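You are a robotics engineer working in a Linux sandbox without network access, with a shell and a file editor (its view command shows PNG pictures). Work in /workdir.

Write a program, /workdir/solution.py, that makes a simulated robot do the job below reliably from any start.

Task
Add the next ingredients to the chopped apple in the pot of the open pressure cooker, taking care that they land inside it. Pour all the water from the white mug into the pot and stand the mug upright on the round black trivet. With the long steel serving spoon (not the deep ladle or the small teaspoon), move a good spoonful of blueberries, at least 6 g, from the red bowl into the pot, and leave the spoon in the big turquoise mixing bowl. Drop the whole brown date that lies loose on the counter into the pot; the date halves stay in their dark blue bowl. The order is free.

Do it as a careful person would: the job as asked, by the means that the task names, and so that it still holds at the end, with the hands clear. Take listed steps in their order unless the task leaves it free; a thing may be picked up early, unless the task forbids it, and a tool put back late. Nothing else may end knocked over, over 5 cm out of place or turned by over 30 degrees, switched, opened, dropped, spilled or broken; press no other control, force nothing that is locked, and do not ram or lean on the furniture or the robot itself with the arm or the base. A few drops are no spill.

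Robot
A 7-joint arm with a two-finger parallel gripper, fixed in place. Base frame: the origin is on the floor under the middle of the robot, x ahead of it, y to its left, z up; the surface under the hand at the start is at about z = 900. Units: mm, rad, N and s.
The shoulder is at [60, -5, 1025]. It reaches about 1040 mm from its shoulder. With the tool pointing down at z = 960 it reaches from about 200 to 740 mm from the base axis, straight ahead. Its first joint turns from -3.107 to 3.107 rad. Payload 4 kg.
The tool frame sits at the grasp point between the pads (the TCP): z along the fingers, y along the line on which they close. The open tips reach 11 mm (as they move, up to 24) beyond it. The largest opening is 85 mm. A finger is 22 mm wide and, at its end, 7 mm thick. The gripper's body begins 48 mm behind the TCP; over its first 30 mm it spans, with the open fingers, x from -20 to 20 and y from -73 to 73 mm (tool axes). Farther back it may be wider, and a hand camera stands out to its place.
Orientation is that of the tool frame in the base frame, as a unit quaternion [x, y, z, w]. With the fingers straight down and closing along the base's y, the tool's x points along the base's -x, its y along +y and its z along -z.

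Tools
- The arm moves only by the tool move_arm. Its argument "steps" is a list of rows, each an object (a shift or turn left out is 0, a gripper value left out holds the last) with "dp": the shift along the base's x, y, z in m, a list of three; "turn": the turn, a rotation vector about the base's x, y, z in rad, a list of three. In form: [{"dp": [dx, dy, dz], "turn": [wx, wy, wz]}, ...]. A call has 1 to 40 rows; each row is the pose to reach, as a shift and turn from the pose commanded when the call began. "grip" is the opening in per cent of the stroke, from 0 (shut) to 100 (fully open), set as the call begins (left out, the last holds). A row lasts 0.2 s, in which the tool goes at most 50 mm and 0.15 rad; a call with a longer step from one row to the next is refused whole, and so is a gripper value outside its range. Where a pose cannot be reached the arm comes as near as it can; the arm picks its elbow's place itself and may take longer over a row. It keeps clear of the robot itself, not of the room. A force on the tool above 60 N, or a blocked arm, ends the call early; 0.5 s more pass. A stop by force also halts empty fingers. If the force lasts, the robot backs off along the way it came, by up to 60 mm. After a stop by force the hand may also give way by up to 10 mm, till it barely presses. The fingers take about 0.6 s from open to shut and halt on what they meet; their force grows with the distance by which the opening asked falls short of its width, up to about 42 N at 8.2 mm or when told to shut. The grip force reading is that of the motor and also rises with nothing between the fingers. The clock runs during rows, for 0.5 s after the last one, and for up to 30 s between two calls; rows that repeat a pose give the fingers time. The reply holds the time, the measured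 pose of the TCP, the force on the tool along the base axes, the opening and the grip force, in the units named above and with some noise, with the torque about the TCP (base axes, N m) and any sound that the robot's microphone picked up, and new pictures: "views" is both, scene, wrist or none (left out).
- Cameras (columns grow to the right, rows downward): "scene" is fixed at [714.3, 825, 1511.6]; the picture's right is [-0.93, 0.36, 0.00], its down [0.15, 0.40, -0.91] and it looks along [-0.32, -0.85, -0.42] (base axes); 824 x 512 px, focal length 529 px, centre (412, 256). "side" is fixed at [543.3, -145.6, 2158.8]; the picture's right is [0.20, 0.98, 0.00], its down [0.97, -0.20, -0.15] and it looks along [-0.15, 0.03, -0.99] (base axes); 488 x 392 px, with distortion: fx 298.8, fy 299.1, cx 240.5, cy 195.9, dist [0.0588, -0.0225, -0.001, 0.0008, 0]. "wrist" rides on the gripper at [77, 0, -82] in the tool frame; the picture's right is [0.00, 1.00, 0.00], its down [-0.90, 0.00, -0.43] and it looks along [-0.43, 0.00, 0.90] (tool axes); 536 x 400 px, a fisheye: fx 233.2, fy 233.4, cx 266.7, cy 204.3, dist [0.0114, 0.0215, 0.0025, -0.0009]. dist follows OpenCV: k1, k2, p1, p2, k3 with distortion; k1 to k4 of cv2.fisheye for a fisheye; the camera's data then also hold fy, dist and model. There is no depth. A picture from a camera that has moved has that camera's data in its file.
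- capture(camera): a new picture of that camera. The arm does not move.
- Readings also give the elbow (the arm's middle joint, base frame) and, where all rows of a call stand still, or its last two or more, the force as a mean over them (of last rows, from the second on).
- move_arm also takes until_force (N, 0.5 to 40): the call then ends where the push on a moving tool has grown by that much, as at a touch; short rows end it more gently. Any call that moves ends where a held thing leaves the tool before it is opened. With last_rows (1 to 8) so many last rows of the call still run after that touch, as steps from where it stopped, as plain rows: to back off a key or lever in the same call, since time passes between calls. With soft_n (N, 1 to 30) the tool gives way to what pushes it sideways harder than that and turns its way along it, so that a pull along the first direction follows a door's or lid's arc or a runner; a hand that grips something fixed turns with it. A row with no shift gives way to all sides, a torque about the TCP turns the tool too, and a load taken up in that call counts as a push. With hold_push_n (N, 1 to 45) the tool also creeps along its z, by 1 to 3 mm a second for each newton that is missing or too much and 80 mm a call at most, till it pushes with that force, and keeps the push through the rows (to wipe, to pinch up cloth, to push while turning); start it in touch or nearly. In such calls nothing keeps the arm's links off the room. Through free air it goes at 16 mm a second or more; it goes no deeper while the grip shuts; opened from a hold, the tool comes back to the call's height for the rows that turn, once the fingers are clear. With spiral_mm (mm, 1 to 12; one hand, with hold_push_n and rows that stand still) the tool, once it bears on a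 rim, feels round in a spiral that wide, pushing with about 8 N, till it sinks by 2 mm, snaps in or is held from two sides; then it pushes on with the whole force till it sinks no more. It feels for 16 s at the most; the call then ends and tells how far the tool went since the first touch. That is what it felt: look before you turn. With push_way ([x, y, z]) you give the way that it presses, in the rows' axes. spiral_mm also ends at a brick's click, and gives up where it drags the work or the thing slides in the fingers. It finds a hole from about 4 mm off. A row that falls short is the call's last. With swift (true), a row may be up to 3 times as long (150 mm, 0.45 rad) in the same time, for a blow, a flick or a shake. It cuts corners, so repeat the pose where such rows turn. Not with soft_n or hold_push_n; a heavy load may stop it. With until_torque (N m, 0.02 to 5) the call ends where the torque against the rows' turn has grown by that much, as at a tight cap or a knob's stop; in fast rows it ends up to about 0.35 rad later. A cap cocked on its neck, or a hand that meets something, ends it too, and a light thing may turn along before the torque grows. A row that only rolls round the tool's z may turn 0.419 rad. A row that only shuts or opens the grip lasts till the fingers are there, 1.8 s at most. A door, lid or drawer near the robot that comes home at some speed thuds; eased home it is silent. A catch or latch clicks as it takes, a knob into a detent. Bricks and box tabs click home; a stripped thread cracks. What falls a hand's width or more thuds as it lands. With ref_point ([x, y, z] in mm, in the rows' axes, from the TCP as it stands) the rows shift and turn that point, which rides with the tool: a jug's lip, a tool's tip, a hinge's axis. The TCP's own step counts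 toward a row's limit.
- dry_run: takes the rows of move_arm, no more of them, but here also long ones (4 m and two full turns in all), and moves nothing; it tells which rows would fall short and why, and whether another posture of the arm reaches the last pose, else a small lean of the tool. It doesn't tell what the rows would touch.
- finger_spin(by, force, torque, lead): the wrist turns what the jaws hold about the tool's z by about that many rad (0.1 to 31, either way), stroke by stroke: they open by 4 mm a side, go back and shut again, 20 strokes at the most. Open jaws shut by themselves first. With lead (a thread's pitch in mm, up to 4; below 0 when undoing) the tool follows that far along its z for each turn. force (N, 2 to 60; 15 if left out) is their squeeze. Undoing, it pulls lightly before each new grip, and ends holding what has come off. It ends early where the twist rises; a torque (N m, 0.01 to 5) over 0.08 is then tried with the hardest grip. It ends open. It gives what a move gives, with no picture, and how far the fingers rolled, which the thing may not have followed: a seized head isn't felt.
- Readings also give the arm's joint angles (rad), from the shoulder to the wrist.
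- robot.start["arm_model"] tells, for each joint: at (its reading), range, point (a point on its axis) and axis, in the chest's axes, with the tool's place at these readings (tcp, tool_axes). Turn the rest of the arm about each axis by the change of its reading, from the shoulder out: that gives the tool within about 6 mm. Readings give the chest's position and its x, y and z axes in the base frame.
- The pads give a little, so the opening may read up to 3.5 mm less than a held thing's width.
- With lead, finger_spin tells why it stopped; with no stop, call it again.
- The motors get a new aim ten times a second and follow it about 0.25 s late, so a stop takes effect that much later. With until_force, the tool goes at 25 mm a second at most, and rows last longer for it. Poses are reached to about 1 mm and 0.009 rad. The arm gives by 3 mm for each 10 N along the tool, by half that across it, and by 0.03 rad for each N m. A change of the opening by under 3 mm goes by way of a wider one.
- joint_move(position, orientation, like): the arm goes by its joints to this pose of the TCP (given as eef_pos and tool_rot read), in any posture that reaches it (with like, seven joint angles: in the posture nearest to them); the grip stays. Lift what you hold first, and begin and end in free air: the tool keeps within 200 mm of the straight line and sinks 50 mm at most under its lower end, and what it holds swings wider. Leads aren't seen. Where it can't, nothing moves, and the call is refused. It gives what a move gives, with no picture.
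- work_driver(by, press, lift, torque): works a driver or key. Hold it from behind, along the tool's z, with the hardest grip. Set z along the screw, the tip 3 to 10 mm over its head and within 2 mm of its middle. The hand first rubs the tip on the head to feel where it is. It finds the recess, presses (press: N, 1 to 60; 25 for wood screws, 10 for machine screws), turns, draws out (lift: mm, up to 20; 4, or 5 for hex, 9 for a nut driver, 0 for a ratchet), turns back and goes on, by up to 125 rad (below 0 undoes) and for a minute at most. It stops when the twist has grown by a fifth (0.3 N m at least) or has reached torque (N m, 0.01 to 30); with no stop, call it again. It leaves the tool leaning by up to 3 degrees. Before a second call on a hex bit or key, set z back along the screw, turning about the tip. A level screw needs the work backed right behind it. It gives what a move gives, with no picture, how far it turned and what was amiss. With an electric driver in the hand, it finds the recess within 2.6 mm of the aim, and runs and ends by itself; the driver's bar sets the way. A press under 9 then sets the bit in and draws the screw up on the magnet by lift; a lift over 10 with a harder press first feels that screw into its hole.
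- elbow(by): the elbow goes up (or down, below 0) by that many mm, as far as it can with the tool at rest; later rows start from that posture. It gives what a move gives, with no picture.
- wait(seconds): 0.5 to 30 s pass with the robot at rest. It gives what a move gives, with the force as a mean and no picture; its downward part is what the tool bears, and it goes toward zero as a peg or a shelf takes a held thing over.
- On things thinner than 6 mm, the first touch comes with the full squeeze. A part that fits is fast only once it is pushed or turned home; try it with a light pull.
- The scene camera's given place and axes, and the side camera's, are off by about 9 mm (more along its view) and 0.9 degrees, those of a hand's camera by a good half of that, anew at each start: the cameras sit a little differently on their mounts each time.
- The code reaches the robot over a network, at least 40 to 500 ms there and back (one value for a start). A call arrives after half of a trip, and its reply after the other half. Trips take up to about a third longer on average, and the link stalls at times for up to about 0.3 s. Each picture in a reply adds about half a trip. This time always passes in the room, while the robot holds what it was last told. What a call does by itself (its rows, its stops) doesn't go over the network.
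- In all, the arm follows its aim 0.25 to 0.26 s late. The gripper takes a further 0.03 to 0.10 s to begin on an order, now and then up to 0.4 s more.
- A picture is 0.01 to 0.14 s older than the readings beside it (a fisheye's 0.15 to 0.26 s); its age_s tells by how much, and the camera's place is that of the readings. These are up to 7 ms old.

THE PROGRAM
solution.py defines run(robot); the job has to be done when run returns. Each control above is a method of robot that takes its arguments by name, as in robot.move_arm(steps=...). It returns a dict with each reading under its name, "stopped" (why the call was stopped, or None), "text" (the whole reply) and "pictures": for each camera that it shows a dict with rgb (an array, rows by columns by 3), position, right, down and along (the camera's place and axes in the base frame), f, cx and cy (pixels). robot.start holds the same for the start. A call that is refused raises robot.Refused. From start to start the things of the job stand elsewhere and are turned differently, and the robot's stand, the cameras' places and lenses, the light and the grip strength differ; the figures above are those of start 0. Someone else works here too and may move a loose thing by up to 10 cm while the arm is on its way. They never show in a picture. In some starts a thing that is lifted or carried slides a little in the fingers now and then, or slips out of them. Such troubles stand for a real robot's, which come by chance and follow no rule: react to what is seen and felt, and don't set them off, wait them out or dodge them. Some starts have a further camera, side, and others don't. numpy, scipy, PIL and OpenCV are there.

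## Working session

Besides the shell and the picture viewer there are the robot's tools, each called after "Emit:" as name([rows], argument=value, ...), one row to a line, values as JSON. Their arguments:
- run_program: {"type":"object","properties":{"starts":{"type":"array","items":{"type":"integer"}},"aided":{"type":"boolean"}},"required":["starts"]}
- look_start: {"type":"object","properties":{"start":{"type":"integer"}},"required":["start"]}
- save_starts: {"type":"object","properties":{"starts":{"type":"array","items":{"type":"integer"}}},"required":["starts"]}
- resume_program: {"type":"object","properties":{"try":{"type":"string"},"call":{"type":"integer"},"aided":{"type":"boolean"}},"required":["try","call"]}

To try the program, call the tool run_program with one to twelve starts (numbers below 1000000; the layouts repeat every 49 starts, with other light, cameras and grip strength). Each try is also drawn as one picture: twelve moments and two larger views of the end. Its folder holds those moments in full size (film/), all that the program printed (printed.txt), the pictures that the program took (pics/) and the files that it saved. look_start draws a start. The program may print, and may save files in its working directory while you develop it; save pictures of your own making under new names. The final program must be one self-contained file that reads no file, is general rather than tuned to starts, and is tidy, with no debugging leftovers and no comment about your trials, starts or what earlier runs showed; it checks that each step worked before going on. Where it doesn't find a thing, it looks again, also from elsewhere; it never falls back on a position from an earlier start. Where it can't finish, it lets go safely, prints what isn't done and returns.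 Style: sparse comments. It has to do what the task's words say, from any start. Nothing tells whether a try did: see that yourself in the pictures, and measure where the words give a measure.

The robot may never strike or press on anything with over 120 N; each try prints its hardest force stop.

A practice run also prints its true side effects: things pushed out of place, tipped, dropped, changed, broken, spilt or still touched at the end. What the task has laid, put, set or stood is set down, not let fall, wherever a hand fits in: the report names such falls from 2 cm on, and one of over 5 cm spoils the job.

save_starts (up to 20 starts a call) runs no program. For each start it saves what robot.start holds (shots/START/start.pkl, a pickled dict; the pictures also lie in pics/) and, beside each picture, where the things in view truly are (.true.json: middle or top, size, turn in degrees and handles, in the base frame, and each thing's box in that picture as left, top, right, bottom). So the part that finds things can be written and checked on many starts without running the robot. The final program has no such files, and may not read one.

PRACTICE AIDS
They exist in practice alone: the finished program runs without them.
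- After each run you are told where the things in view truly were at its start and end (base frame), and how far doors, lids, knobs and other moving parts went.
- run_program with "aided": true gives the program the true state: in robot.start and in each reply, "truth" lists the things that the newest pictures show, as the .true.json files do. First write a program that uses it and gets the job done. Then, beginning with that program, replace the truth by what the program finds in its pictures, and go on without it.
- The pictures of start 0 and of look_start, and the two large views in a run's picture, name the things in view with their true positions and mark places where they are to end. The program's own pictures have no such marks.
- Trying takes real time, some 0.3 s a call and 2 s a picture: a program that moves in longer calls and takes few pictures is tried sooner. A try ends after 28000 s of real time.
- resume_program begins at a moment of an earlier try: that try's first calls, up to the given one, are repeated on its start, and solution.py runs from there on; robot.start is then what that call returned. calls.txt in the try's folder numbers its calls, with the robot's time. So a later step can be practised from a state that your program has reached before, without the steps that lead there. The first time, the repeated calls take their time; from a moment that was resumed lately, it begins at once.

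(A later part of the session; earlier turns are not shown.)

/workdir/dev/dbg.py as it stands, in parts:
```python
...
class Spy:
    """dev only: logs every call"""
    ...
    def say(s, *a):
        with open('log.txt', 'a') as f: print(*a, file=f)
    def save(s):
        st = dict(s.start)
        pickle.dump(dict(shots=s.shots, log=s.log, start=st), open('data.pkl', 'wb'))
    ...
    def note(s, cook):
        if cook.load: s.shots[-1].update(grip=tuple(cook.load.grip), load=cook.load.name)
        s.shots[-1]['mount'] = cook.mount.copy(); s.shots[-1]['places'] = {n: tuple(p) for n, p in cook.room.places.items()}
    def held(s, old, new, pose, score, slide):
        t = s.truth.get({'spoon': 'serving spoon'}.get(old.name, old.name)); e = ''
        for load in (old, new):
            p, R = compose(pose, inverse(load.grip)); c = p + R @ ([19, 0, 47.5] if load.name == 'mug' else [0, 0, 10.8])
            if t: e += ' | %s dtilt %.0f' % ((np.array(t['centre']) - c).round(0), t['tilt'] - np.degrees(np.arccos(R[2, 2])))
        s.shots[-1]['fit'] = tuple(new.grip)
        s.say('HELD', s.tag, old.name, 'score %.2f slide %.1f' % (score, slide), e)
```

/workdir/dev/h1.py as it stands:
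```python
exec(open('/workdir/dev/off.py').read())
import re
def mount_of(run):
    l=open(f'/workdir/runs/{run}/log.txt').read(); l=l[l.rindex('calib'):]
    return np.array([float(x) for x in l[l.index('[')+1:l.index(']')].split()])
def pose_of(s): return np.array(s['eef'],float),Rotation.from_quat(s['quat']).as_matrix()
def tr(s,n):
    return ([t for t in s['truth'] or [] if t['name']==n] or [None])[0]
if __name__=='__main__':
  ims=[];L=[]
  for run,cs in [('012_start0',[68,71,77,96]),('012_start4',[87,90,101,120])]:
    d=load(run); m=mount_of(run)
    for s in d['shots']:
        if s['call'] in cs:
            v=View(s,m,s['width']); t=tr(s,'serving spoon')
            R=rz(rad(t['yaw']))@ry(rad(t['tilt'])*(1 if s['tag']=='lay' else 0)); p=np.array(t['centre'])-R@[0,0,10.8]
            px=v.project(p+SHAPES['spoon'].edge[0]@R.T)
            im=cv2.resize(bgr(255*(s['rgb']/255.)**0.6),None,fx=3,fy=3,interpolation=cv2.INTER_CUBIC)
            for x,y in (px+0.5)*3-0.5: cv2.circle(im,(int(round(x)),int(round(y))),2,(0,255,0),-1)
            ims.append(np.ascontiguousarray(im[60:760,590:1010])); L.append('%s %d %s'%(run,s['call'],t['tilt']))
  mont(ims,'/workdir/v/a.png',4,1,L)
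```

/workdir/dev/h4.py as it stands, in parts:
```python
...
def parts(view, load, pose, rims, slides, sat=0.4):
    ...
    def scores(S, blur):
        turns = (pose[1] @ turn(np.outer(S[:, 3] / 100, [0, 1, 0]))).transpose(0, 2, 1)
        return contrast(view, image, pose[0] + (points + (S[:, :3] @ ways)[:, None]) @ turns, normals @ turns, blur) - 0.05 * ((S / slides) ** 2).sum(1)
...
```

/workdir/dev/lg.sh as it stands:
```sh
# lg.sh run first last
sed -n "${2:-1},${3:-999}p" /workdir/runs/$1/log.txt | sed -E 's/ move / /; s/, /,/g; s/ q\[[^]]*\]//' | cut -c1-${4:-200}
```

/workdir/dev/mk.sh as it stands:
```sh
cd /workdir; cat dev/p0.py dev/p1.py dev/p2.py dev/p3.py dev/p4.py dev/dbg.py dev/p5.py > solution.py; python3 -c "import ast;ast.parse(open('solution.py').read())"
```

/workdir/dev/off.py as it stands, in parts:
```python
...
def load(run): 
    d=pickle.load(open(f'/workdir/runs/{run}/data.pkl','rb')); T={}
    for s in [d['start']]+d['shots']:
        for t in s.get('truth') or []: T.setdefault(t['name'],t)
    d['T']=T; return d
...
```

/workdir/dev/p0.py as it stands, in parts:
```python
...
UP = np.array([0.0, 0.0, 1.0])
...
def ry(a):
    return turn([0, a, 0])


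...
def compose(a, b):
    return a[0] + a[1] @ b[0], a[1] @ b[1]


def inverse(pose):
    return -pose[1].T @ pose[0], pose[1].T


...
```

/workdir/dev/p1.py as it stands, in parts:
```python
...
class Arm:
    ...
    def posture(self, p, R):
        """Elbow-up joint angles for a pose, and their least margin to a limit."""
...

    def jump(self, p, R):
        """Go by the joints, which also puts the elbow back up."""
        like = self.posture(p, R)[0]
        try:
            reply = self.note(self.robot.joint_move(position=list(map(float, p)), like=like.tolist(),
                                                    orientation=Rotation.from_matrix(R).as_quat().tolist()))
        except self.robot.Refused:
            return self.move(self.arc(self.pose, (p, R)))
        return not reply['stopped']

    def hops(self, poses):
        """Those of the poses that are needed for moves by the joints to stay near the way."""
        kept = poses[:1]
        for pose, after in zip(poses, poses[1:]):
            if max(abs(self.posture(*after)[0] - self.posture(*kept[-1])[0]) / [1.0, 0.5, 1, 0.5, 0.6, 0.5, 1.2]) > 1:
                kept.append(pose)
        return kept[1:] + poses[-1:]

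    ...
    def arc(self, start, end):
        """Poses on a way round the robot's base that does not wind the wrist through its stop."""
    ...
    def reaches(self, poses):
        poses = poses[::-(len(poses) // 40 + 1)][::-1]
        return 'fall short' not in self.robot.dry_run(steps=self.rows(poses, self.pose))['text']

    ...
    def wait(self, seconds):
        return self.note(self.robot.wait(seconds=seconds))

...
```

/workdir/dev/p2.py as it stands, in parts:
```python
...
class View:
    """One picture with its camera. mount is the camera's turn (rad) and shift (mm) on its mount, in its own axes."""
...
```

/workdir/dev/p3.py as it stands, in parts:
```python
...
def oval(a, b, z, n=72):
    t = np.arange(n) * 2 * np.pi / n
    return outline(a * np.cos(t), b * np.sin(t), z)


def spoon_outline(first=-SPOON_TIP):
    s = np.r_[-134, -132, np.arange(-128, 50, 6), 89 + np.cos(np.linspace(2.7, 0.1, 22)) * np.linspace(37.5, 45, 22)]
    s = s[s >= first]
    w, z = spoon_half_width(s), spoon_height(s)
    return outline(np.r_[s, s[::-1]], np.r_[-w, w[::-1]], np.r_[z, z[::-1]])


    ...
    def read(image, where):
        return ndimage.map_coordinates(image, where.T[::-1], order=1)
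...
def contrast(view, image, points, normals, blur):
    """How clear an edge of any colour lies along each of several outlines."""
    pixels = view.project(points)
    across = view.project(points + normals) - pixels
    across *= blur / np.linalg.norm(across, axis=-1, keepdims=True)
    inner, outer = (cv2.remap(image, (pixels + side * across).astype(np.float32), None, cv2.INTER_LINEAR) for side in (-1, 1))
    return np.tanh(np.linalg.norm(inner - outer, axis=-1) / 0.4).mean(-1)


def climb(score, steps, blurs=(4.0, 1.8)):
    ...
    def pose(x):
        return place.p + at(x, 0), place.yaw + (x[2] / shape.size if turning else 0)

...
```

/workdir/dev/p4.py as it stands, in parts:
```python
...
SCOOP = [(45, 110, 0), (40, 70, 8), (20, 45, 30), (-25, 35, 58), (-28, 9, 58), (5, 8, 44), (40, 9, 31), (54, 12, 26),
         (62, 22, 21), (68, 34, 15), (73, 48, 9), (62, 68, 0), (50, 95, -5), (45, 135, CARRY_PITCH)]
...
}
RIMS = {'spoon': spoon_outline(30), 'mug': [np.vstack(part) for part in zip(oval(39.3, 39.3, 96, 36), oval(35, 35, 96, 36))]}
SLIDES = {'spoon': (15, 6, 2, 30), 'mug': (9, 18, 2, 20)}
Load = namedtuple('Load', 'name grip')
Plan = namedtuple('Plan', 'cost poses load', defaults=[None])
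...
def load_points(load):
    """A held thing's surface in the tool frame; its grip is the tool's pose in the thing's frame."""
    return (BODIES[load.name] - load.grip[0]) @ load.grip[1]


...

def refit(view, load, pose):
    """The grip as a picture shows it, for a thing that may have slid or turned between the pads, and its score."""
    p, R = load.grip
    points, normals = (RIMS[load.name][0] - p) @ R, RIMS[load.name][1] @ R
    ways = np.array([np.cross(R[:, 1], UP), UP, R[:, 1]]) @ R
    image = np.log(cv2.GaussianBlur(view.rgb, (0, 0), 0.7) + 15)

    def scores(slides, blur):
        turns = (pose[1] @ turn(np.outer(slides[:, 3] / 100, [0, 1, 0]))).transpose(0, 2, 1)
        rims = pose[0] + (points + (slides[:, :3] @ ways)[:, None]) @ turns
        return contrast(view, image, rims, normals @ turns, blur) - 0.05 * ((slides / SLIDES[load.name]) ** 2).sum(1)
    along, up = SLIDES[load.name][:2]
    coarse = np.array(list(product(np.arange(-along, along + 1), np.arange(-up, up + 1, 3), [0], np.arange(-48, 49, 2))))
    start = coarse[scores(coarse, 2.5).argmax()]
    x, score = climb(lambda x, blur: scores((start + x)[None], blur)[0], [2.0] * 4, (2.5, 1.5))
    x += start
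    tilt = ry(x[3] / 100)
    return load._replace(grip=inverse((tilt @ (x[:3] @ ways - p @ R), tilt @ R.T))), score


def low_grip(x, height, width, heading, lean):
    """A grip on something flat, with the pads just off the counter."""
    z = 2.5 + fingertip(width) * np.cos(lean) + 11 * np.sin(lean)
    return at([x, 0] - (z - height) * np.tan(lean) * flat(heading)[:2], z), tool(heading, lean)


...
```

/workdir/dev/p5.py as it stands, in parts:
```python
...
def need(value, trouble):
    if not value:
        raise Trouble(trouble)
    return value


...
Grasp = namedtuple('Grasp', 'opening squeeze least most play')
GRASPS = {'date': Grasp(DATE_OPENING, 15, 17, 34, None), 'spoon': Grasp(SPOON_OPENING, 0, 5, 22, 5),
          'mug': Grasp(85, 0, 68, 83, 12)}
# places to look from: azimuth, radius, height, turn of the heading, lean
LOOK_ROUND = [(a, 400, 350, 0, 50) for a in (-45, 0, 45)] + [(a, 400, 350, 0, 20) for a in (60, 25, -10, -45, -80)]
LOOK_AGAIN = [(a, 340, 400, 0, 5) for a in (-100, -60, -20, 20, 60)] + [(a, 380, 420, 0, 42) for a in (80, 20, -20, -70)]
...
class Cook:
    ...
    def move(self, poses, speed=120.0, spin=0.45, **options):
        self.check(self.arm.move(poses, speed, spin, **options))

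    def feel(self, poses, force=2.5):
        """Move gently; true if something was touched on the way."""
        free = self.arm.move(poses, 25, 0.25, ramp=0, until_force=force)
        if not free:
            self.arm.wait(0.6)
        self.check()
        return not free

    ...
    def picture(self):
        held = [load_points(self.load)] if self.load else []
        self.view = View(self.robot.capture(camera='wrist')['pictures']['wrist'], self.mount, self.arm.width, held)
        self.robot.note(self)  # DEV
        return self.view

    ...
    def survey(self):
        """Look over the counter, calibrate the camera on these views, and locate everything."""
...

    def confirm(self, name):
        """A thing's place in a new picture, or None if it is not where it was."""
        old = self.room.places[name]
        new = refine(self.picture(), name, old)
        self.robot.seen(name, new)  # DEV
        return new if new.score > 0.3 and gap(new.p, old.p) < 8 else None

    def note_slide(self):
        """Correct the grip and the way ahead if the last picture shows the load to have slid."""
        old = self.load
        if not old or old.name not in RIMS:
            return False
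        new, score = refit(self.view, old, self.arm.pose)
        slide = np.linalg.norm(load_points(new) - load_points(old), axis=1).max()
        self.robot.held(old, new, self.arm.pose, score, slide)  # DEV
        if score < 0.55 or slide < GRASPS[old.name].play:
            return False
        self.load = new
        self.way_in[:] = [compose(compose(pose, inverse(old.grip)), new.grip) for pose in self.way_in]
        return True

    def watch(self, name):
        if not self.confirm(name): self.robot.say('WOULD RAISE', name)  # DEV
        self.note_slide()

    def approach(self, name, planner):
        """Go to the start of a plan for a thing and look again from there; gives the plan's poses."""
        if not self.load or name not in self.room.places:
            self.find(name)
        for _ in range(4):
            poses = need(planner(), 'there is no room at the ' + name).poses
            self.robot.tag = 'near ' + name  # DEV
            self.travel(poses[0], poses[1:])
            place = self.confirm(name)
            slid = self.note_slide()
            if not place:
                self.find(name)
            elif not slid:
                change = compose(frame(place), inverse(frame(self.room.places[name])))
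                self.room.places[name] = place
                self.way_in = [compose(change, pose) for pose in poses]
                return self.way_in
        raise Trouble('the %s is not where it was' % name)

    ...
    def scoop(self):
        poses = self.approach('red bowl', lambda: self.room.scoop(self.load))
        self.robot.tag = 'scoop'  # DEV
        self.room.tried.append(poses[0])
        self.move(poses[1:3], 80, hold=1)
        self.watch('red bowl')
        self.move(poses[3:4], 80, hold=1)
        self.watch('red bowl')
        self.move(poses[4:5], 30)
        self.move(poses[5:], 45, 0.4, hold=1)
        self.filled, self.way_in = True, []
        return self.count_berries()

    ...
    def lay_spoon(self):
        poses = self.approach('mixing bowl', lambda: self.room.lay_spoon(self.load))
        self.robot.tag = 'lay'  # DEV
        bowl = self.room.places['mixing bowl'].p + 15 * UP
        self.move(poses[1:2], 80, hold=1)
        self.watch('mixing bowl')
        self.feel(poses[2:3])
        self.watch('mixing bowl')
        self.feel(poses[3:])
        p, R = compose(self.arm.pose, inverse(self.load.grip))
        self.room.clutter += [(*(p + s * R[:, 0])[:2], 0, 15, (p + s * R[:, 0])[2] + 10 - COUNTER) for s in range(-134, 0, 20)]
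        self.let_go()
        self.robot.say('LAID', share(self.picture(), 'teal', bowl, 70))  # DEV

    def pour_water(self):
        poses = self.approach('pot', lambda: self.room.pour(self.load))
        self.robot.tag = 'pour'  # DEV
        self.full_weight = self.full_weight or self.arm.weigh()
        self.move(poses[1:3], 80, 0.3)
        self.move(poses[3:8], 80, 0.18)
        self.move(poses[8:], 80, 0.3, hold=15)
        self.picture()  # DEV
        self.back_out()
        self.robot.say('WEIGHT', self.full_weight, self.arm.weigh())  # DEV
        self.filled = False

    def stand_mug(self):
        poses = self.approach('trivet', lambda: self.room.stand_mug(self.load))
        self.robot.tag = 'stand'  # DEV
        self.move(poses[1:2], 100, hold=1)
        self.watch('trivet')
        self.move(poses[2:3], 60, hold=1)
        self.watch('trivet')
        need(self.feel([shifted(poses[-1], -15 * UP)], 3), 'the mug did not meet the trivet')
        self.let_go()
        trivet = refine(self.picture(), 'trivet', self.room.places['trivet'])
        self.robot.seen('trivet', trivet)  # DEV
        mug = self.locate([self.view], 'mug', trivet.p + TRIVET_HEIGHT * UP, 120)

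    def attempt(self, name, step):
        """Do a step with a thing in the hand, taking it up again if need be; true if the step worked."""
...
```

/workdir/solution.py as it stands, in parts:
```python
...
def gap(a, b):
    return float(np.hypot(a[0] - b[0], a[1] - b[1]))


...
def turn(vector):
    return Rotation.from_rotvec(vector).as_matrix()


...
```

View /workdir/v/a.png

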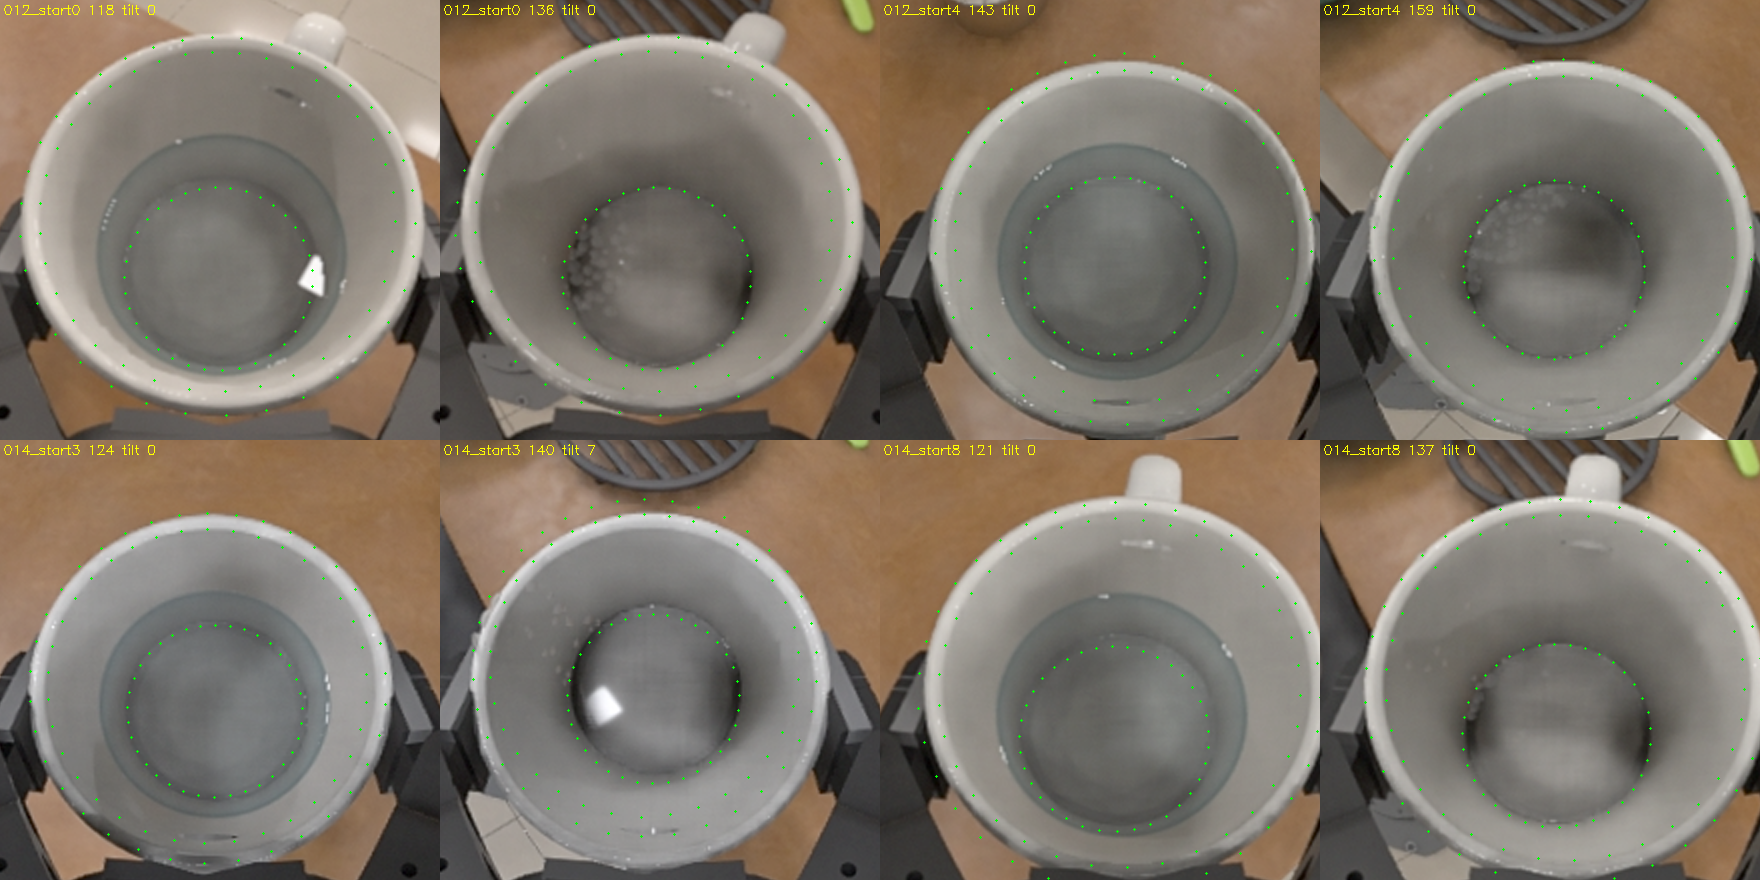

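```bash
cd /workdir; cat > dev/h5.py <<'E'
exec(open('/workdir/dev/h4.py').read().split("\nif __name__")[0])
def fit(view,load,pose,rims,slides,sat):
    p,R=load.grip; scores=parts(view,load,pose,rims,np.array(slides),sat)
    ways = np.array([np.cross(R[:, 1], UP), UP, R[:, 1]]) @ R
    along, up = slides[:2]
    coarse = np.array(list(product(np.arange(-along, along + 1), np.arange(-up, up + 1, 3), [0], np.arange(-48, 49, 2))))
    sc=scores(coarse, 2.5); start = coarse[sc.argmax()]
    x, score = climb(lambda x, blur: scores((start + x)[None], blur)[0], [2.0] * 4, (2.5, 1.5)); x+=start
    near=(np.abs(coarse)<=[2,0,0,2]).all(1); s0=coarse[near][sc[near].argmax()]
    tilt = ry(x[3] / 100)
    return load._replace(grip=inverse((tilt @ (x[:3] @ ways - p @ R), tilt @ R.T))), score, sc.max()-sc[near].max()
D=[]
for run in sys.argv[2:]:
    d=load(run); m=mount_of(run)
    for s in d['shots']:
        if s.get('load')==sys.argv[1]:
            t=tr(s,{'spoon':'serving spoon'}.get(s['load'],s['load']))
            if t: D.append((run,s,View(s,m,s['width']),t))
def err(l,pose,t):
    p,R=compose(pose,inverse(l.grip)); c=p+R@([19,0,47.5] if l.name=='mug' else [0,0,10.8])
    return np.linalg.norm(np.array(t['centre'])-c), t['tilt']-np.degrees(np.arccos(R[2,2]))
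if sys.argv[1]=='mug':
  for name,circ,sat in [('o+i',[(39.3,95),(36.3,95)],.4),('o+f.4',[(39.3,95),(35,6)],.4),('o+f.15',[(39.3,95),(35,6)],.15),('o+i+f.15',[(39.3,95),(36.3,95),(35,6)],.15),('o+f.08',[(39.3,95),(35,6)],.08),('o+i+f.25',[(39.3,95),(36.3,95),(35,6)],.25)]:
    rims=[np.vstack(z) for z in zip(*[oval(r,r,z,36) for r,z in circ])]; o=[]
    for run,s,v,t in D:
        L=Load('mug',s['grip']); L2,sc,gain=fit(v,L,pose_of(s),rims,(9,18,2,20),sat); o.append((*err(L2,pose_of(s),t),sc,gain))
    o=np.array(o); print(name); print('  e',o[:,0].round(0).astype(int)); print('  t',o[:,1].round(0).astype(int)); print('  s',(o[:,2]*100).astype(int)); print('  g',(o[:,3]*100).astype(int))
  print([round(err(Load('mug',s['grip']),pose_of(s),t)[1]) for _,s,_,t in D])
else:
    for run,s,v,t in D:
        L=Load('spoon',s['grip']); L2,sc,gain=fit(v,L,pose_of(s),RIMS['spoon'],SLIDES['spoon'],0.4)
        print(run,s['call'],s['tag'],'old %.0f %.0f'%err(L,pose_of(s),t),'new %.0f %.0f'%err(L2,pose_of(s),t),'score %.2f gain %.2f'%(sc,gain))
E
python3 dev/h5.py mug 012_start0 012_start4 014_start3 014_start8;  python3 dev/h5.py spoon 012_start0 012_start4 014_start3 014_start8
```

```text
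o+i
  e [ 1  3  7  3  5  2  3  1  9  2  2 10 13  9  3  1  5  1  1  1]
  t [-2 -4 -2 -4 -2 -1 -1 -1 -8 -1  0  6  1  7 -6  0  2 -1 -1  0]
  s [71 77 65 75 73 84 68 81 67 80 69 71 72 75 65 83 62 80 82 83]
  g [0 5 0 2 1 0 0 0 5 0 4 0 0 1 7 0 0 0 0 0]
o+f.4
  e [1 2 2 2 3 1 1 1 3 1 2 4 4 3 4 3 3 1 1 1]
  t [-2 -2  0  0 -2 -2  0 -1 -1 -2  0  1  2  2 -1 -2  0 -1 -1 -1]
  s [63 59 89 78 64 63 92 71 64 62 91 78 77 74 53 60 89 80 76 75]
  g [0 4 0 0 1 0 0 0 0 0 0 5 5 4 1 6 0 0 0 0]
o+f.15
  e [2 2 2 6 5 4 1 2 4 2 2 4 3 3 3 3 2 1 1 2]
  t [ 0 -1  0  0 -2  0  0 -1 -1 -1  0  1  3  4 -1 -1  0 -1 -2 -1]
  s [82 78 98 90 81 83 99 91 83 79 98 94 93 89 75 79 98 96 92 91]
  g [0 2 0 0 1 3 0 0 3 0 0 4 4 2 2 3 0 0 1 1]
o+i+f.15
  e [2 2 2 1 4 2 1 3 3 2 3 4 3 3 4 3 2 1 1 1]
  t [-1 -1  0  0 -1 -1  0  0 -1 -3  0  1  2  2 -2 -1  0 -1 -1 -1]
  s [83 80 89 91 82 84 88 88 83 83 91 89 92 90 72 82 89 94 92 91]
  g [0 0 0 0 0 0 0 0 1 0 0 3 3 2 0 0 0 0 0 0]
o+f.08
  e [2 2 1 3 5 3 2 3 4 1 2 3 3 3 6 3 2 5 1 2]
  t [ 0 -1  0 -1 -2  0  0 -1 -1  0 -1  2  3  5 -2 -1  0  0 -2 -1]
  s [92 88 99 96 90 93 99 96 92 86 99 97 97 96 88 90 99 97 98 95]
  g [0 1 0 0 1 2 0 0 1 0 0 2 2 0 0 1 0 0 1 1]
o+i+f.25
  e [1 2 2 2 4 1 2 1 3 2 3 4 3 4 2 3 2 1 1 1]
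  t [-2 -1  0  0 -1 -2  0 -1 -1 -2 -1  1  2  0 -3 -1  0 -1 -1 -1]
  s [72 72 83 83 71 76 83 82 72 73 85 80 84 79 63 69 81 87 85 84]
  g [0 1 0 0 0 0 0 0 3 0 0 4 4 3 1 0 0 0 0 0]
[0, 0, 0, 0, 0, 0, 0, 0, 0, 0, -1, 7, 6, 7, 0, 0, 0, 0, 0, 0]
012_start0 71 take spoon old 0 1 new 2 -1 score 0.68 gain 0.00
012_start0 77 scoop old 1 0 new 2 0 score 0.89 gain 0.00
012_start0 81 scoop old 1 2 new 2 1 score 0.87 gain 0.00
012_start0 85 tip old 1 6 new 2 0 score 0.86 gain 0.17
012_start0 88 tip old 1 1 new 2 -2 score 0.81 gain 0.22
012_start0 90 tip old 2 6 new 3 -1 score 0.82 gain 0.15
012_start0 96 lay old 2 10 new 1 1 score 0.89 gain 0.37
012_start4 90 take spoon old 2 -0 new 3 -1 score 0.78 gain 0.00
012_start4 101 scoop old 2 1 new 2 -0 score 0.91 gain 0.00
012_start4 105 scoop old 2 2 new 1 0 score 0.90 gain 0.01
012_start4 109 tip old 2 4 new 2 0 score 0.90 gain 0.01
012_start4 112 tip old 2 -3 new 2 -2 score 0.87 gain 0.04
012_start4 114 tip old 2 3 new 1 0 score 0.90 gain 0.02
012_start4 120 lay old 1 -3 new 1 -0 score 0.94 gain 0.04
014_start3 73 take spoon old 1 1 new 3 0 score 0.70 gain 0.00
014_start3 79 near red bowl old 1 1 new 2 0 score 0.92 gain 0.00
014_start3 81 scoop old 1 -0 new 2 -1 score 0.94 gain 0.00
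014_start3 83 scoop old 1 0 new 12 -4 score 0.71 gain 0.03
014_start3 86 scoop old 12 4 new 2 1 score 0.88 gain 0.07
014_start3 89 near pot old 1 1 new 2 1 score 0.88 gain 0.00
014_start3 93 tip old 2 1 new 3 2 score 0.87 gain 0.00
014_start3 97 near mixing bowl old 2 3 new 2 -0 score 0.91 gain 0.03
014_start3 99 near mixing bowl old 2 -0 new 2 -0 score 0.92 gain 0.00
014_start3 101 lay old 2 0 new 2 -1 score 0.88 gain 0.00
014_start3 103 lay old 2 0 new 1 -0 score 0.87 gain 0.00
014_start8 72 take spoon old 2 -0 new 3 -1 score 0.68 gain 0.00
014_start8 77 near red bowl old 2 1 new 2 1 score 0.94 gain 0.00
014_start8 79 scoop old 2 1 new 3 -1 score 0.94 gain 0.00
014_start8 81 scoop old 2 -0 new 2 -1 score 0.94 gain 0.00
014_start8 84 scoop old 2 3 new 1 -0 score 0.84 gain 0.02
014_start8 87 near pot old 1 -0 new 3 1 score 0.91 gain 0.09
014_start8 91 tip old 2 0 new 3 1 score 0.80 gain 0.07
014_start8 95 near mixing bowl old 2 1 new 2 1 score 0.95 gain 0.00
014_start8 97 lay old 1 0 new 2 -0 score 0.91 gain 0.00
014_start8 99 lay old 2 1 new 2 0 score 0.87 gain 0.04
```

```bash
cd /workdir; python3 - <<'E'
p4=open('dev/p4.py').read()
a=p4.index("RIMS = {"); b=p4.index("Load = namedtuple")
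p4=p4[:a]+'''# What shows of a held thing: outlines, the contrast of a clear edge, least score, and how far it may slide (along, up, aside, turn).
Rims = namedtuple('Rims', 'outlines contrast least slides')
RIMS = {'spoon': Rims([spoon_outline(30)], 0.4, 0.78, (15, 6, 2, 30)),
        'mug': Rims([oval(r, r, z, 36) for r, z in ((39.3, 95), (36.3, 95), (35, 6))], 0.25, 0.6, (9, 18, 2, 20))}
'''+p4[b:]
a=p4.index("def refit("); b=p4.index("def low_grip(")
p4=p4[:a]+'''def refit(view, load, pose):
    """The load as a picture shows it, for it may have slid or turned between the pads; None if the picture is unclear."""
    rims, (p, R) = RIMS[load.name], load.grip
    points, normals = (np.vstack(part) for part in zip(*rims.outlines))
    points, normals = (points - p) @ R, normals @ R
    ways = np.array([np.cross(R[:, 1], UP), UP, R[:, 1]]) @ R
    image = np.log(cv2.GaussianBlur(view.rgb, (0, 0), 0.7) + 15) / rims.contrast

    def scores(slides, blur):
        turns = (pose[1] @ turn(np.outer(slides[:, 3] / 100, [0, 1, 0]))).transpose(0, 2, 1)
        moved = pose[0] + (points + (slides[:, :3] @ ways)[:, None]) @ turns
        return contrast(view, image, moved, normals @ turns, blur) - 0.05 * ((slides / rims.slides) ** 2).sum(1)
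    along, up = rims.slides[:2]
    coarse = np.array(list(product(np.arange(-along, along + 1), np.arange(-up, up + 1, 3), [0], np.arange(-48, 49, 2))))
    start = coarse[scores(coarse, 2.5).argmax()]
    x, score = climb(lambda x, blur: scores((start + x)[None], blur)[0], [2.0] * 4, (2.5, 1.5))
    x += start
    tilt = ry(x[3] / 100)
    refit.score = score  # DEV
    return load._replace(grip=inverse((tilt @ (x[:3] @ ways - p @ R), tilt @ R.T))) if score > rims.least else None


'''+p4[b:]
open('dev/p4.py','w').write(p4)
p3=open('dev/p3.py').read()
p3=p3.replace("np.linalg.norm(inner - outer, axis=-1) / 0.4)","np.linalg.norm(inner - outer, axis=-1))")
open('dev/p3.py','w').write(p3)
p1=open('dev/p1.py').read()
a=p1.index("    def jump("); b=p1.index("    def hops(")
p1=p1[:a]+'''    def jump(self, p, R):
        """Go by the joints, which also puts the elbow back up; failing that by rows, or into any posture."""
        goal = {'position': list(map(float, p)), 'orientation': Rotation.from_matrix(R).as_quat().tolist()}
        with suppress(self.robot.Refused):
            return not self.note(self.robot.joint_move(like=self.posture(p, R)[0].tolist(), **goal))['stopped']
        way = self.arc(self.pose, (p, R))
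        return self.move(way) if self.reaches(way) else not self.note(self.robot.joint_move(**goal))['stopped']

'''+p1[b:]
open('dev/p1.py','w').write(p1)
p5=open('dev/p5.py').read()
p5=p5.replace("LOOK_ROUND = [(a, 400, 350, 0, 50) for a in (-45, 0, 45)] + [(a, 400, 350, 0, 20) for a in (60, 25, -10, -45, -80)]",
"LOOK_ROUND = [(a, 400, 350, 0, 20) for a in (25, -10, -45, -80, 60)] + [(a, 400, 350, 0, 50) for a in (45, 0, -45)]")
p5=p5.replace("[(a, 400, 350, 0, 20) for a in (25, -10, -45, -80, 60)] + [(a, 400, 350, 0, 50) for a in (45, 0, -45)]","[(a, 400, 350, 0, 20) for a in (60, 25, -10, -45, -80)] + [(a, 400, 350, 0, 50) for a in (-45, 0, 45)]")
p5=p5.replace("'mug': Grasp(85, 0, 68, 83, 12)","'mug': Grasp(85, 0, 68, 83, 7)")
a=p5.index("    def note_slide("); b=p5.index("    def approach(")
p5=p5[:a]+'''    def note_slide(self):
        """Correct the grip and the way ahead if the last picture shows the load to have slid."""
        old = self.load
        new = old and old.name in RIMS and refit(self.view, old, self.arm.pose)
        if old and old.name in RIMS: self.robot.held(old, new or old, self.arm.pose, refit.score)  # DEV
        if not new or np.linalg.norm(load_points(new) - load_points(old), axis=1).max() < GRASPS[old.name].play:
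            return False
        self.load = new
        self.way_in[:] = [compose(compose(pose, inverse(old.grip)), new.grip) for pose in self.way_in]
        return True

'''+p5[b:]
p5=p5.replace('''        return new if new.score > 0.3 and gap(new.p, old.p) < 8 else None
''','''        return new if new.score > 0.3 and gap(new.p, old.p) < leeway else None
''').replace("def confirm(self, name):","def confirm(self, name, leeway=8):")
p5=p5.replace('''        self.move(poses[1:3], 80, hold=1)
        self.watch('red bowl')
        self.move(poses[3:4], 80, hold=1)
        self.watch('red bowl')
''','''        self.move(poses[1:3], 80, hold=1)
        need(self.confirm('red bowl', 12), 'the red bowl was moved')
        self.note_slide()
        self.move(poses[3:4], 80, hold=1)
        need(self.confirm('red bowl', 12), 'the red bowl was moved')
''')
p5=p5.replace('''        self.move(poses[1:2], 80, hold=1)
        self.watch('mixing bowl')
        self.feel(poses[2:3])
        self.watch('mixing bowl')
        self.feel(poses[3:])
''','''        for i in (1, 2):
            self.move(poses[i:i + 1], 60, hold=1)
            need(self.confirm('mixing bowl', 12), 'the mixing bowl was moved')
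            self.note_slide()
        self.feel(poses[3:])
''')
p5=p5.replace('''        self.move(poses[1:2], 100, hold=1)
        self.watch('trivet')
        self.move(poses[2:3], 60, hold=1)
        self.watch('trivet')
''','''        self.move(poses[1:3], 100, hold=1)
        self.picture()
        self.note_slide()
''')
p5=p5.replace("self.move(poses[8:], 80, 0.3, hold=15)","self.move(poses[8:], 80, 0.3)\n        self.arm.wait(7)")
open('dev/p5.py','w').write(p5)
s=open('dev/dbg.py').read()
s=s.replace("def held(s, old, new, pose, score, slide):","def held(s, old, new, pose, score):\n        slide = np.linalg.norm(load_points(new) - load_points(old), axis=1).max()")
open('dev/dbg.py','w').write(s)
E
sh dev/mk.sh; cat >> solution.py <<'E'


def run(robot):
    robot = Spy(robot); c = Cook(robot); base = list(SCOOP)
    try:
        c.survey(); c.attempt('spoon', lambda: None)
        for dz in (7, 4, 2, 0, -2, 0):
            SCOOP[:] = [(x, z + (dz if z < 30 else 0), p) for x, z, p in base]
            robot.say('DZ', dz); c.attempt('spoon', c.scoop); robot.shots[-1]['tag'] = 'count %d' % dz
            robot.say('WT', c.arm.wait(1)['mean force'])
    finally: robot.save()
E
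```

```text
(no output)
```

Emit:
run_program(starts=[12,6,23], aided=true)

```text
start 12: the program ran to its end; ended at 569 s after 287 calls; force stops 0; side effects: none; picture: runs/016_start12/film.png
truly, at the start (base frame, mm): mug middle [437.0, -249.0, 947.0], turned 16.0 degrees; inner pot middle [782.0, -100.0, 1056.0], turned -57.0 degrees; trivet middle [307.0, -3.0, 909.0], turned 1.0 degrees; serving spoon middle [244.0, -255.0, 911.0], turned 75.0 degrees; blueberry bowl middle [523.0, 346.0, 928.0], turned -90.0 degrees; mixing bowl middle [278.0, 241.0, 943.0], turned 87.0 degrees; date middle [350.0, -159.0, 910.0], turned 45.0 degrees; spatula middle [567.0, 15.0, 927.0], turned 64.0 degrees; stop key middle [659.0, -136.0, 1004.0], slid to -0.0 (shut 0.0, open 2.0); apple piece middle [715.0, -76.0, 1047.0], turned -58.0 degrees; minutes dial middle [669.0, -175.0, 976.0], turned to 0.0 degrees (shut 0.0, open 270.0); apple piece middle [722.0, -94.0, 1025.0], turned -108.0 degrees; apple piece middle [741.0, -55.0, 1031.0], turned -137.0 degrees; apple piece middle [735.0, -126.0, 1057.0], turned 129.0 degrees; date bowl middle [643.0, 142.0, 919.0], turned -90.0 degrees; date half middle [653.0, 123.0, 912.0], turned 0.0 degrees
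truly, at the end (base frame, mm): mug middle [437.0, -249.0, 947.0], turned 16.0 degrees; inner pot middle [782.0, -100.0, 1056.0], turned -57.0 degrees; trivet middle [307.0, -3.0, 909.0], turned 1.0 degrees; serving spoon middle [590.0, 258.0, 956.0], turned 127.0 degrees; blueberry bowl middle [523.0, 346.0, 928.0], turned -90.0 degrees; mixing bowl middle [278.0, 241.0, 943.0], turned 87.0 degrees; date middle [350.0, -159.0, 910.0], turned 45.0 degrees; spatula middle [567.0, 15.0, 927.0], turned 64.0 degrees; date bowl middle [643.0, 142.0, 919.0], turned -90.0 degrees; date half middle [653.0, 157.0, 912.0], turned 26.0 degrees; date half middle [653.0, 123.0, 912.0], turned 1.0 degrees; apple piece middle [715.0, -76.0, 1047.0], turned -58.0 degrees; apple piece middle [741.0, -55.0, 1031.0], turned -137.0 degrees; apple piece middle [752.0, -45.0, 1050.0], turned -147.0 degrees
truly, parts that move: stop key slides from 0 (shut) to 2 (open) mm: -0 at the start, -0 to -0 on the way, -0 at the end; minutes dial turns from 0 (shut) to 270 (open) degrees: 0 at the start, 0 to 0 on the way, 0 at the end; pressure key slides from 0 (shut) to 2 (open) mm: -0 at the start, -0 to -0 on the way, -0 at the end; steam key slides from 0 (shut) to 2 (open) mm: -0 at the start, -0 to -0 on the way, -0 at the end; simmer key slides from 0 (shut) to 2 (open) mm: -0 at the start, -0 to -0 on the way, -0 at the end; dial turns from 0 (shut) to 355 (open) degrees: 0 at the start, 0 to 0 on the way, 0 at the end; warm key slides from 0 (shut) to 2 (open) mm: -0 at the start, -0 to -0 on the way, -0 at the end; start key slides from 0 (shut) to 2 (open) mm: -0 at the start, -0 to -0 on the way, -0 at the end
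Trouble: the spoon slipped out
Trouble: the spoon slipped out
Trouble: there is no free way
Trouble: there is no free way
Trouble: there is no free way
Trouble: there is no free way
Trouble: there is no free way
Trouble: there is no free way
Trouble: there is no free way
Trouble: there is no free way
Trouble: there is no free way

start 6: the program ran to its end; ended at 306 s after 157 calls; force stops 0; side effects: spilled 7 ml or g; serving spoon is still touched; something was spilt; picture: runs/016_start6/film.png
truly, at the start (base frame, mm): mug middle [56.0, -589.0, 947.0], turned -169.0 degrees; inner pot middle [482.0, -695.0, 1056.0], turned -102.0 degrees; trivet middle [290.0, -332.0, 909.0], turned -135.0 degrees; serving spoon middle [49.0, -403.0, 911.0], turned -135.0 degrees; blueberry bowl middle [509.0, -240.0, 928.0], turned -135.0 degrees; mixing bowl middle [332.0, -134.0, 943.0], turned -135.0 degrees; date middle [145.0, -462.0, 910.0], turned 35.0 degrees
truly, at the end (base frame, mm): mug middle [56.0, -589.0, 947.0], turned -169.0 degrees; inner pot middle [482.0, -695.0, 1056.0], turned -102.0 degrees; trivet middle [290.0, -332.0, 909.0], turned -135.0 degrees; serving spoon middle [549.0, -164.0, 1008.0], turned -118.0 degrees; blueberry bowl middle [509.0, -240.0, 928.0], turned -135.0 degrees; mixing bowl middle [332.0, -134.0, 943.0], turned -135.0 degrees; date middle [145.0, -462.0, 910.0], turned 35.0 degrees; date half middle [573.0, -421.0, 912.0], turned -19.0 degrees; date bowl middle [555.0, -425.0, 919.0], turned -135.0 degrees; date half middle [549.0, -445.0, 912.0], turned -45.0 degrees; oats dish middle [845.0, -67.0, 923.0], turned -135.0 degrees; spatula middle [412.0, -461.0, 927.0], turned 19.0 degrees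; vanilla bowl middle [904.0, -250.0, 919.0], turned -85.0 degrees; apple middle [877.0, 28.0, 933.0], turned -85.0 degrees
truly, parts that move: pressure key slides from 0 (shut) to 2 (open) mm: -0 at the start, -0 to -0 on the way, -0 at the end; steam key slides from 0 (shut) to 2 (open) mm: -0 at the start, -0 to -0 on the way, -0 at the end; stop key slides from 0 (shut) to 2 (open) mm: -0 at the start, -0 to -0 on the way, -0 at the end; minutes dial turns from 0 (shut) to 270 (open) degrees: 0 at the start, 0 to 0 on the way, 0 at the end; simmer key slides from 0 (shut) to 2 (open) mm: -0 at the start, -0 to -0 on the way, -0 at the end; warm key slides from 0 (shut) to 2 (open) mm: -0 at the start, -0 to -0 on the way, -0 at the end; dial turns from 0 (shut) to 355 (open) degrees: 0 at the start, 0 to 0 on the way, 0 at the end; start key slides from 0 (shut) to 2 (open) mm: -0 at the start, -0 to -0 on the way, -0 at the end
Trouble: the arm was stopped

start 23: the program ran to its end; ended at 419 s after 256 calls; force stops 0; side effects: spilled 9 ml or g; serving spoon is still touched; something was spilt; picture: runs/016_start23/film.png
truly, at the start (base frame, mm): mug middle [367.0, -552.0, 947.0], turned -36.0 degrees; inner pot middle [782.0, -150.0, 1056.0], turned -57.0 degrees; trivet middle [390.0, -30.0, 909.0], turned -90.0 degrees; serving spoon middle [226.0, -190.0, 911.0], turned -81.0 degrees; blueberry bowl middle [480.0, 190.0, 928.0], turned -90.0 degrees; mixing bowl middle [280.0, 140.0, 943.0], turned -90.0 degrees; date middle [460.0, -265.0, 910.0], turned 108.0 degrees; spatula middle [567.0, -35.0, 927.0], turned 64.0 degrees; date bowl middle [643.0, 92.0, 919.0], turned -90.0 degrees; date half middle [653.0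, 107.0, 912.0], turned 26.0 degrees; date half middle [653.0, 73.0, 912.0], turned 0.0 degrees; apple piece middle [715.0, -126.0, 1047.0], turned -58.0 degrees; apple piece middle [752.0, -95.0, 1050.0], turned -147.0 degrees; apple piece middle [741.0, -105.0, 1031.0], turned -137.0 degrees; apple piece middle [777.0, -81.0, 1048.0], turned -123.0 degrees; apple piece middle [722.0, -144.0, 1025.0], turned -108.0 degrees
truly, at the end (base frame, mm): mug middle [367.0, -552.0, 947.0], turned -36.0 degrees; inner pot middle [782.0, -150.0, 1056.0], turned -57.0 degrees; trivet middle [390.0, -30.0, 909.0], turned -90.0 degrees; serving spoon middle [462.0, 117.0, 1004.0], turned 87.0 degrees; blueberry bowl middle [467.0, 206.0, 928.0], turned -91.0 degrees; mixing bowl middle [280.0, 140.0, 943.0], turned -90.0 degrees; date middle [460.0, -265.0, 910.0], turned 108.0 degrees; spatula middle [567.0, -35.0, 927.0], turned 64.0 degrees; date bowl middle [643.0, 92.0, 919.0], turned -90.0 degrees; date half middle [653.0, 107.0, 912.0], turned 26.0 degrees; date half middle [653.0, 73.0, 912.0], turned 1.0 degrees; apple piece middle [715.0, -126.0, 1047.0], turned -58.0 degrees; apple piece middle [741.0, -105.0, 1031.0], turned -137.0 degrees; apple piece middle [752.0, -95.0, 1050.0], turned -147.0 degrees; apple piece middle [722.0, -144.0, 1025.0], turned -108.0 degrees; apple piece middle [777.0, -81.0, 1048.0], turned -123.0 degrees
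truly, parts that move: pressure key slides from 0 (shut) to 2 (open) mm: -0 at the start, -0 to -0 on the way, -0 at the end; steam key slides from 0 (shut) to 2 (open) mm: -0 at the start, -0 to -0 on the way, -0 at the end; stop key slides from 0 (shut) to 2 (open) mm: -0 at the start, -0 to -0 on the way, -0 at the end; simmer key slides from 0 (shut) to 2 (open) mm: -0 at the start, -0 to -0 on the way, -0 at the end; minutes dial turns from 0 (shut) to 270 (open) degrees: 0 at the start, 0 to 0 on the way, 0 at the end; warm key slides from 0 (shut) to 2 (open) mm: -0 at the start, -0 to -0 on the way, -0 at the end; start key slides from 0 (shut) to 2 (open) mm: -0 at the start, -0 to -0 on the way, -0 at the end; dial turns from 0 (shut) to 355 (open) degrees: 0 at the start, 0 to 0 on the way, 0 at the end
Trouble: the red bowl is not where it was
Trouble: the red bowl was not found
Trouble: it found no way there; nothing moved
```

```bash
cd /workdir; grep -n -E "TROUBLE|DZ|REFUSED|WT" runs/016_start12/log.txt | head -20; n=$(grep -n TROUBLE runs/016_start12/log.txt | head -1 | cut -d: -f1); sh dev/lg.sh 016_start12 $((n-14)) $((n+8)) 250
```

```text
11:REFUSED joint_move it found no way there; nothing moved
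36:REFUSED joint_move it found no way there; nothing moved
41:REFUSED joint_move it found no way there; nothing moved
55:TROUBLE the spoon slipped out
59:REFUSED joint_move it found no way there; nothing moved
62:REFUSED joint_move it found no way there; nothing moved
67:REFUSED joint_move it found no way there; nothing moved
81:DZ 7
106:WT [-0.09, -0.07, -1.02]
107:DZ 4
125:WT [0.15, 0.13, -1.04]
126:DZ 2
140:WT [0.05, 0.05, -0.85]
141:DZ 0
161:WT [0.17, -0.13, -1.1]
162:DZ -2
173:TROUBLE the spoon slipped out
186:TROUBLE there is no free way
196:TROUBLE there is no free way
206:TROUBLE there is no free way
REFUSED joint_move it found no way there; nothing moved
  dry every row is in reach
  #42 t97 p[235.1,-226.8,1084.9] h-29 l20 b0 F[0.6,0.1,0.6] M[0.0,0.02,0.0] w34.6 f0.1 
  #43 join t102 p[238.8,-237.4,1066.6] h10 l26 b0 F[-0.2,-0.5,-0.5] M[-0.01,0.02,0.01] w34.6 f0.0 
  #44 join t106 p[243.7,-257.2,1035.6] h75 l35 b-0 F[-0.5,-0.5,-1.0] M[0.0,-0.01,-0.01] w34.6 f0.0 
  #45 t108 p[243.2,-256.8,1008.1] h75 l35 b-0 F[0.5,0.5,-0.5] M[0.01,0.01,-0.02] w34.6 f0.1 
SEEN near spoon spoon [ 244.5 -254.5  900. ] yaw 75 score 0.67 err [0.5 0.5] dyaw 0
  #47 t110 p[244.0,-257.6,968.8] h75 l35 b0 F[0.4,0.0,0.9] M[-0.01,0.02,0.01] w34.6 f0.0 
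SEEN take spoon spoon [ 244.8 -254.3  900. ] yaw 75 score 0.64 err [0.8 0.7] dyaw 0
  #49 t113 p[243.0,-258.4,929.1] h75 l35 b-0 F[0.1,0.0,-0.5] M[-0.01,0.02,0.04] w34.6 f0.0 
SEEN take spoon spoon [ 245.1 -254.4  900. ] yaw 75 score 0.60 err [1.1 0.6] dyaw 0
  #51 t114 p[242.8,-258.5,929.7] h75 l35 b-0 F[0.3,0.5,0.0] M[0.02,0.04,-0.05] w10.5 f44.8 
  #52 t117 p[243.8,-259.7,969.4] h75 l35 b-0 F[0.3,-0.5,-0.5] M[0.02,0.01,-0.01] w0.1 f36.5 stopped in row 7: the held thing left the tool; the commanded pose is now the measured one
  #53 wait t118 p[243.7,-259.6,969.3] h75 l35 b-0 F[-0.8,0.5,-0.1] M[0.01,0.01,-0.01] w0.1 f35.8 
TROUBLE the spoon slipped out
  #55 t120 p[243.7,-259.6,969.3] h75 l35 b-0 F[0.3,-0.5,0.4] M[0.01,0.0,0.03] w33.8 f0.1 
  #56 t121 p[243.8,-258.0,1034.2] h75 l35 b-0 F[0.3,0.1,0.4] M[0.02,0.0,0.0] w33.8 f0.1 
  #57 join t125 p[237.3,-241.9,1066.2] h9 l26 b-0 F[0.0,0.0,0.1] M[0.01,-0.02,0.03] w33.8 f0.1 
REFUSED joint_move it found no way there; nothing moved
  dry every row is in reach
  #59 t127 p[233.6,-232.8,1084.9] h-30 l21 b-0 F[-0.3,0.4,-0.6] M[0.0,0.0,-0.03] w33.8 f0.2 
REFUSED joint_move it found no way there; nothing moved
  dry every row is in reach
```

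```bash
cd /workdir; sh dev/lg.sh 016_start12 162 188 250; python3 - <<'E'
import pickle
d=pickle.load(open('/workdir/runs/016_start12/data.pkl','rb'))
for s in d['shots']:
    t=[t for t in s['truth'] or [] if t['name']=='serving spoon']
    if t and (50<s['call']<62 or 130<s['call']<160): print(s['call'],s['tag'],{k:t[0][k] for k in ('centre','yaw','tilt')})
E
```

```text
DZ -2
  dry every row is in reach
  #139 t280 p[576.3,275.8,1015.2] h127 l39 b0 F[0.7,0.4,-1.6] M[-0.07,-0.06,-0.03] w9.9 f45.0 
SEEN near red bowl red bowl [525.5 344.7 900. ] yaw 0 score 0.73 err [ 2.5 -1.3] dyaw 90
HELD near red bowl spoon score 0.86 slide 4.1  | [ 0.  1. -3.] dtilt 2 | [-0. -0. -4.] dtilt 1
  #141 t283 p[583.1,268.7,1017.5] h127 l10 b-0 F[0.5,0.1,-1.2] M[-0.05,-0.05,-0.02] w9.9 f44.8 
SEEN scoop red bowl [524.6 344.9 900. ] yaw 0 score 0.82 err [ 1.6 -1.1] dyaw 90
HELD scoop spoon score 0.79 slide 10.0  | [ 1. -1. -3.] dtilt -1 | [-3.  3. -5.] dtilt 2
  #143 t286 p[577.0,274.2,1047.2] h127 l-22 b-0 F[0.4,0.8,-0.8] M[-0.02,-0.06,-0.01] w9.9 f44.9 
SEEN scoop red bowl [525.2 350.2 900. ] yaw 0 score 0.43 err [2.2 4.2] dyaw 90
  #145 t288 p[580.4,271.6,1019.4] h127 l-21 b0 F[0.7,0.4,0.2] M[0.03,0.07,-0.02] w0.1 f24.8 
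TROUBLE the spoon slipped out
  #147 t290 p[579.8,271.7,1019.2] h127 l-21 b0 F[-0.1,0.0,-0.3] M[0.01,0.02,0.0] w34.0 f0.0 
  #148 t294 p[575.9,277.9,1016.7] h127 l36 b0 F[-0.4,-0.3,0.5] M[-0.03,0.0,0.02] w34.0 f0.2 
  #149 t295 p[575.8,278.0,1016.8] h127 l36 b0 F[0.3,0.5,-0.5] M[-0.02,0.01,0.01] w34.0 f0.0 
  #150 t296 p[575.8,278.0,1036.2] h127 l36 b-0 F[0.2,-0.1,-0.5] M[0.0,-0.06,-0.04] w34.0 f0.1 
  #151 elbo t300 p[575.9,278.4,1035.7] h127 l36 b0 F[0.6,0.1,-0.1] M[0.02,-0.01,0.0] w34.0 f0.2 out of reach,approached as far as the arm can: row 1
  #152 join t302 p[566.9,274.1,1052.4] h98 l31 b-0 F[-0.1,-0.3,0.3] M[0.0,-0.01,0.01] w34.0 f0.1 
  #153 join t305 p[554.6,268.6,1078.3] h56 l23 b-0 F[0.7,0.2,0.5] M[0.01,0.0,0.01] w34.0 f0.1 
  #154 join t309 p[541.1,262.6,1103.2] h13 l15 b-0 F[-0.4,0.3,-0.1] M[-0.01,0.0,-0.01] w34.0 f0.0 
  #155 t311 p[541.1,262.6,1104.0] h13 l15 b-0 F[0.6,0.7,1.0] M[0.05,0.03,0.01] w34.0 f0.1 
  #157 t314 p[541.4,263.1,1186.4] h12 l15 b0 F[0.4,0.9,-0.3] M[0.03,0.0,0.02] w34.0 f0.1 
  #158 join t317 p[550.5,244.3,1185.5] h43 l15 b0 F[0.3,0.9,-0.3] M[-0.02,0.02,-0.01] w34.0 f0.1 
  #159 t319 p[551.6,244.7,1102.6] h42 l15 b-0 F[0.0,0.6,0.5] M[-0.01,0.0,-0.02] w34.0 f0.1 
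TROUBLE there is no free way
  #162 t322 p[551.5,244.7,1103.0] h42 l15 b-0 F[-0.3,-0.2,0.3] M[0.01,0.0,-0.01] w34.0 f0.1 
  #163 t324 p[550.8,245.2,1184.8] h42 l15 b-0 F[0.3,-0.7,0.5] M[0.0,0.02,0.0] w34.0 f0.0 
54 take spoon {'centre': [244.0, -256.0, 911.0], 'yaw': 75.0, 'tilt': 0}
131 scoop {'centre': [441.0, 411.0, 1002.0], 'yaw': -38.0, 'tilt': 28}
133 scoop {'centre': [438.0, 413.0, 1043.0], 'yaw': -39.0, 'tilt': 55}
136 count 0 {'centre': [453.0, 402.0, 1007.0], 'yaw': -38.0, 'tilt': 12}
140 near red bowl {'centre': [575.0, 278.0, 998.0], 'yaw': 127.0, 'tilt': 2}
142 scoop {'centre': [587.0, 263.0, 1001.0], 'yaw': 127.0, 'tilt': 29}
144 scoop {'centre': [585.0, 263.0, 1037.0], 'yaw': 127.0, 'tilt': 61}
146 scoop {'centre': [592.0, 252.0, 957.0], 'yaw': 126.0, 'tilt': 18}
156 find spoon {'centre': [591.0, 255.0, 957.0], 'yaw': 128.0, 'tilt': 18}
```

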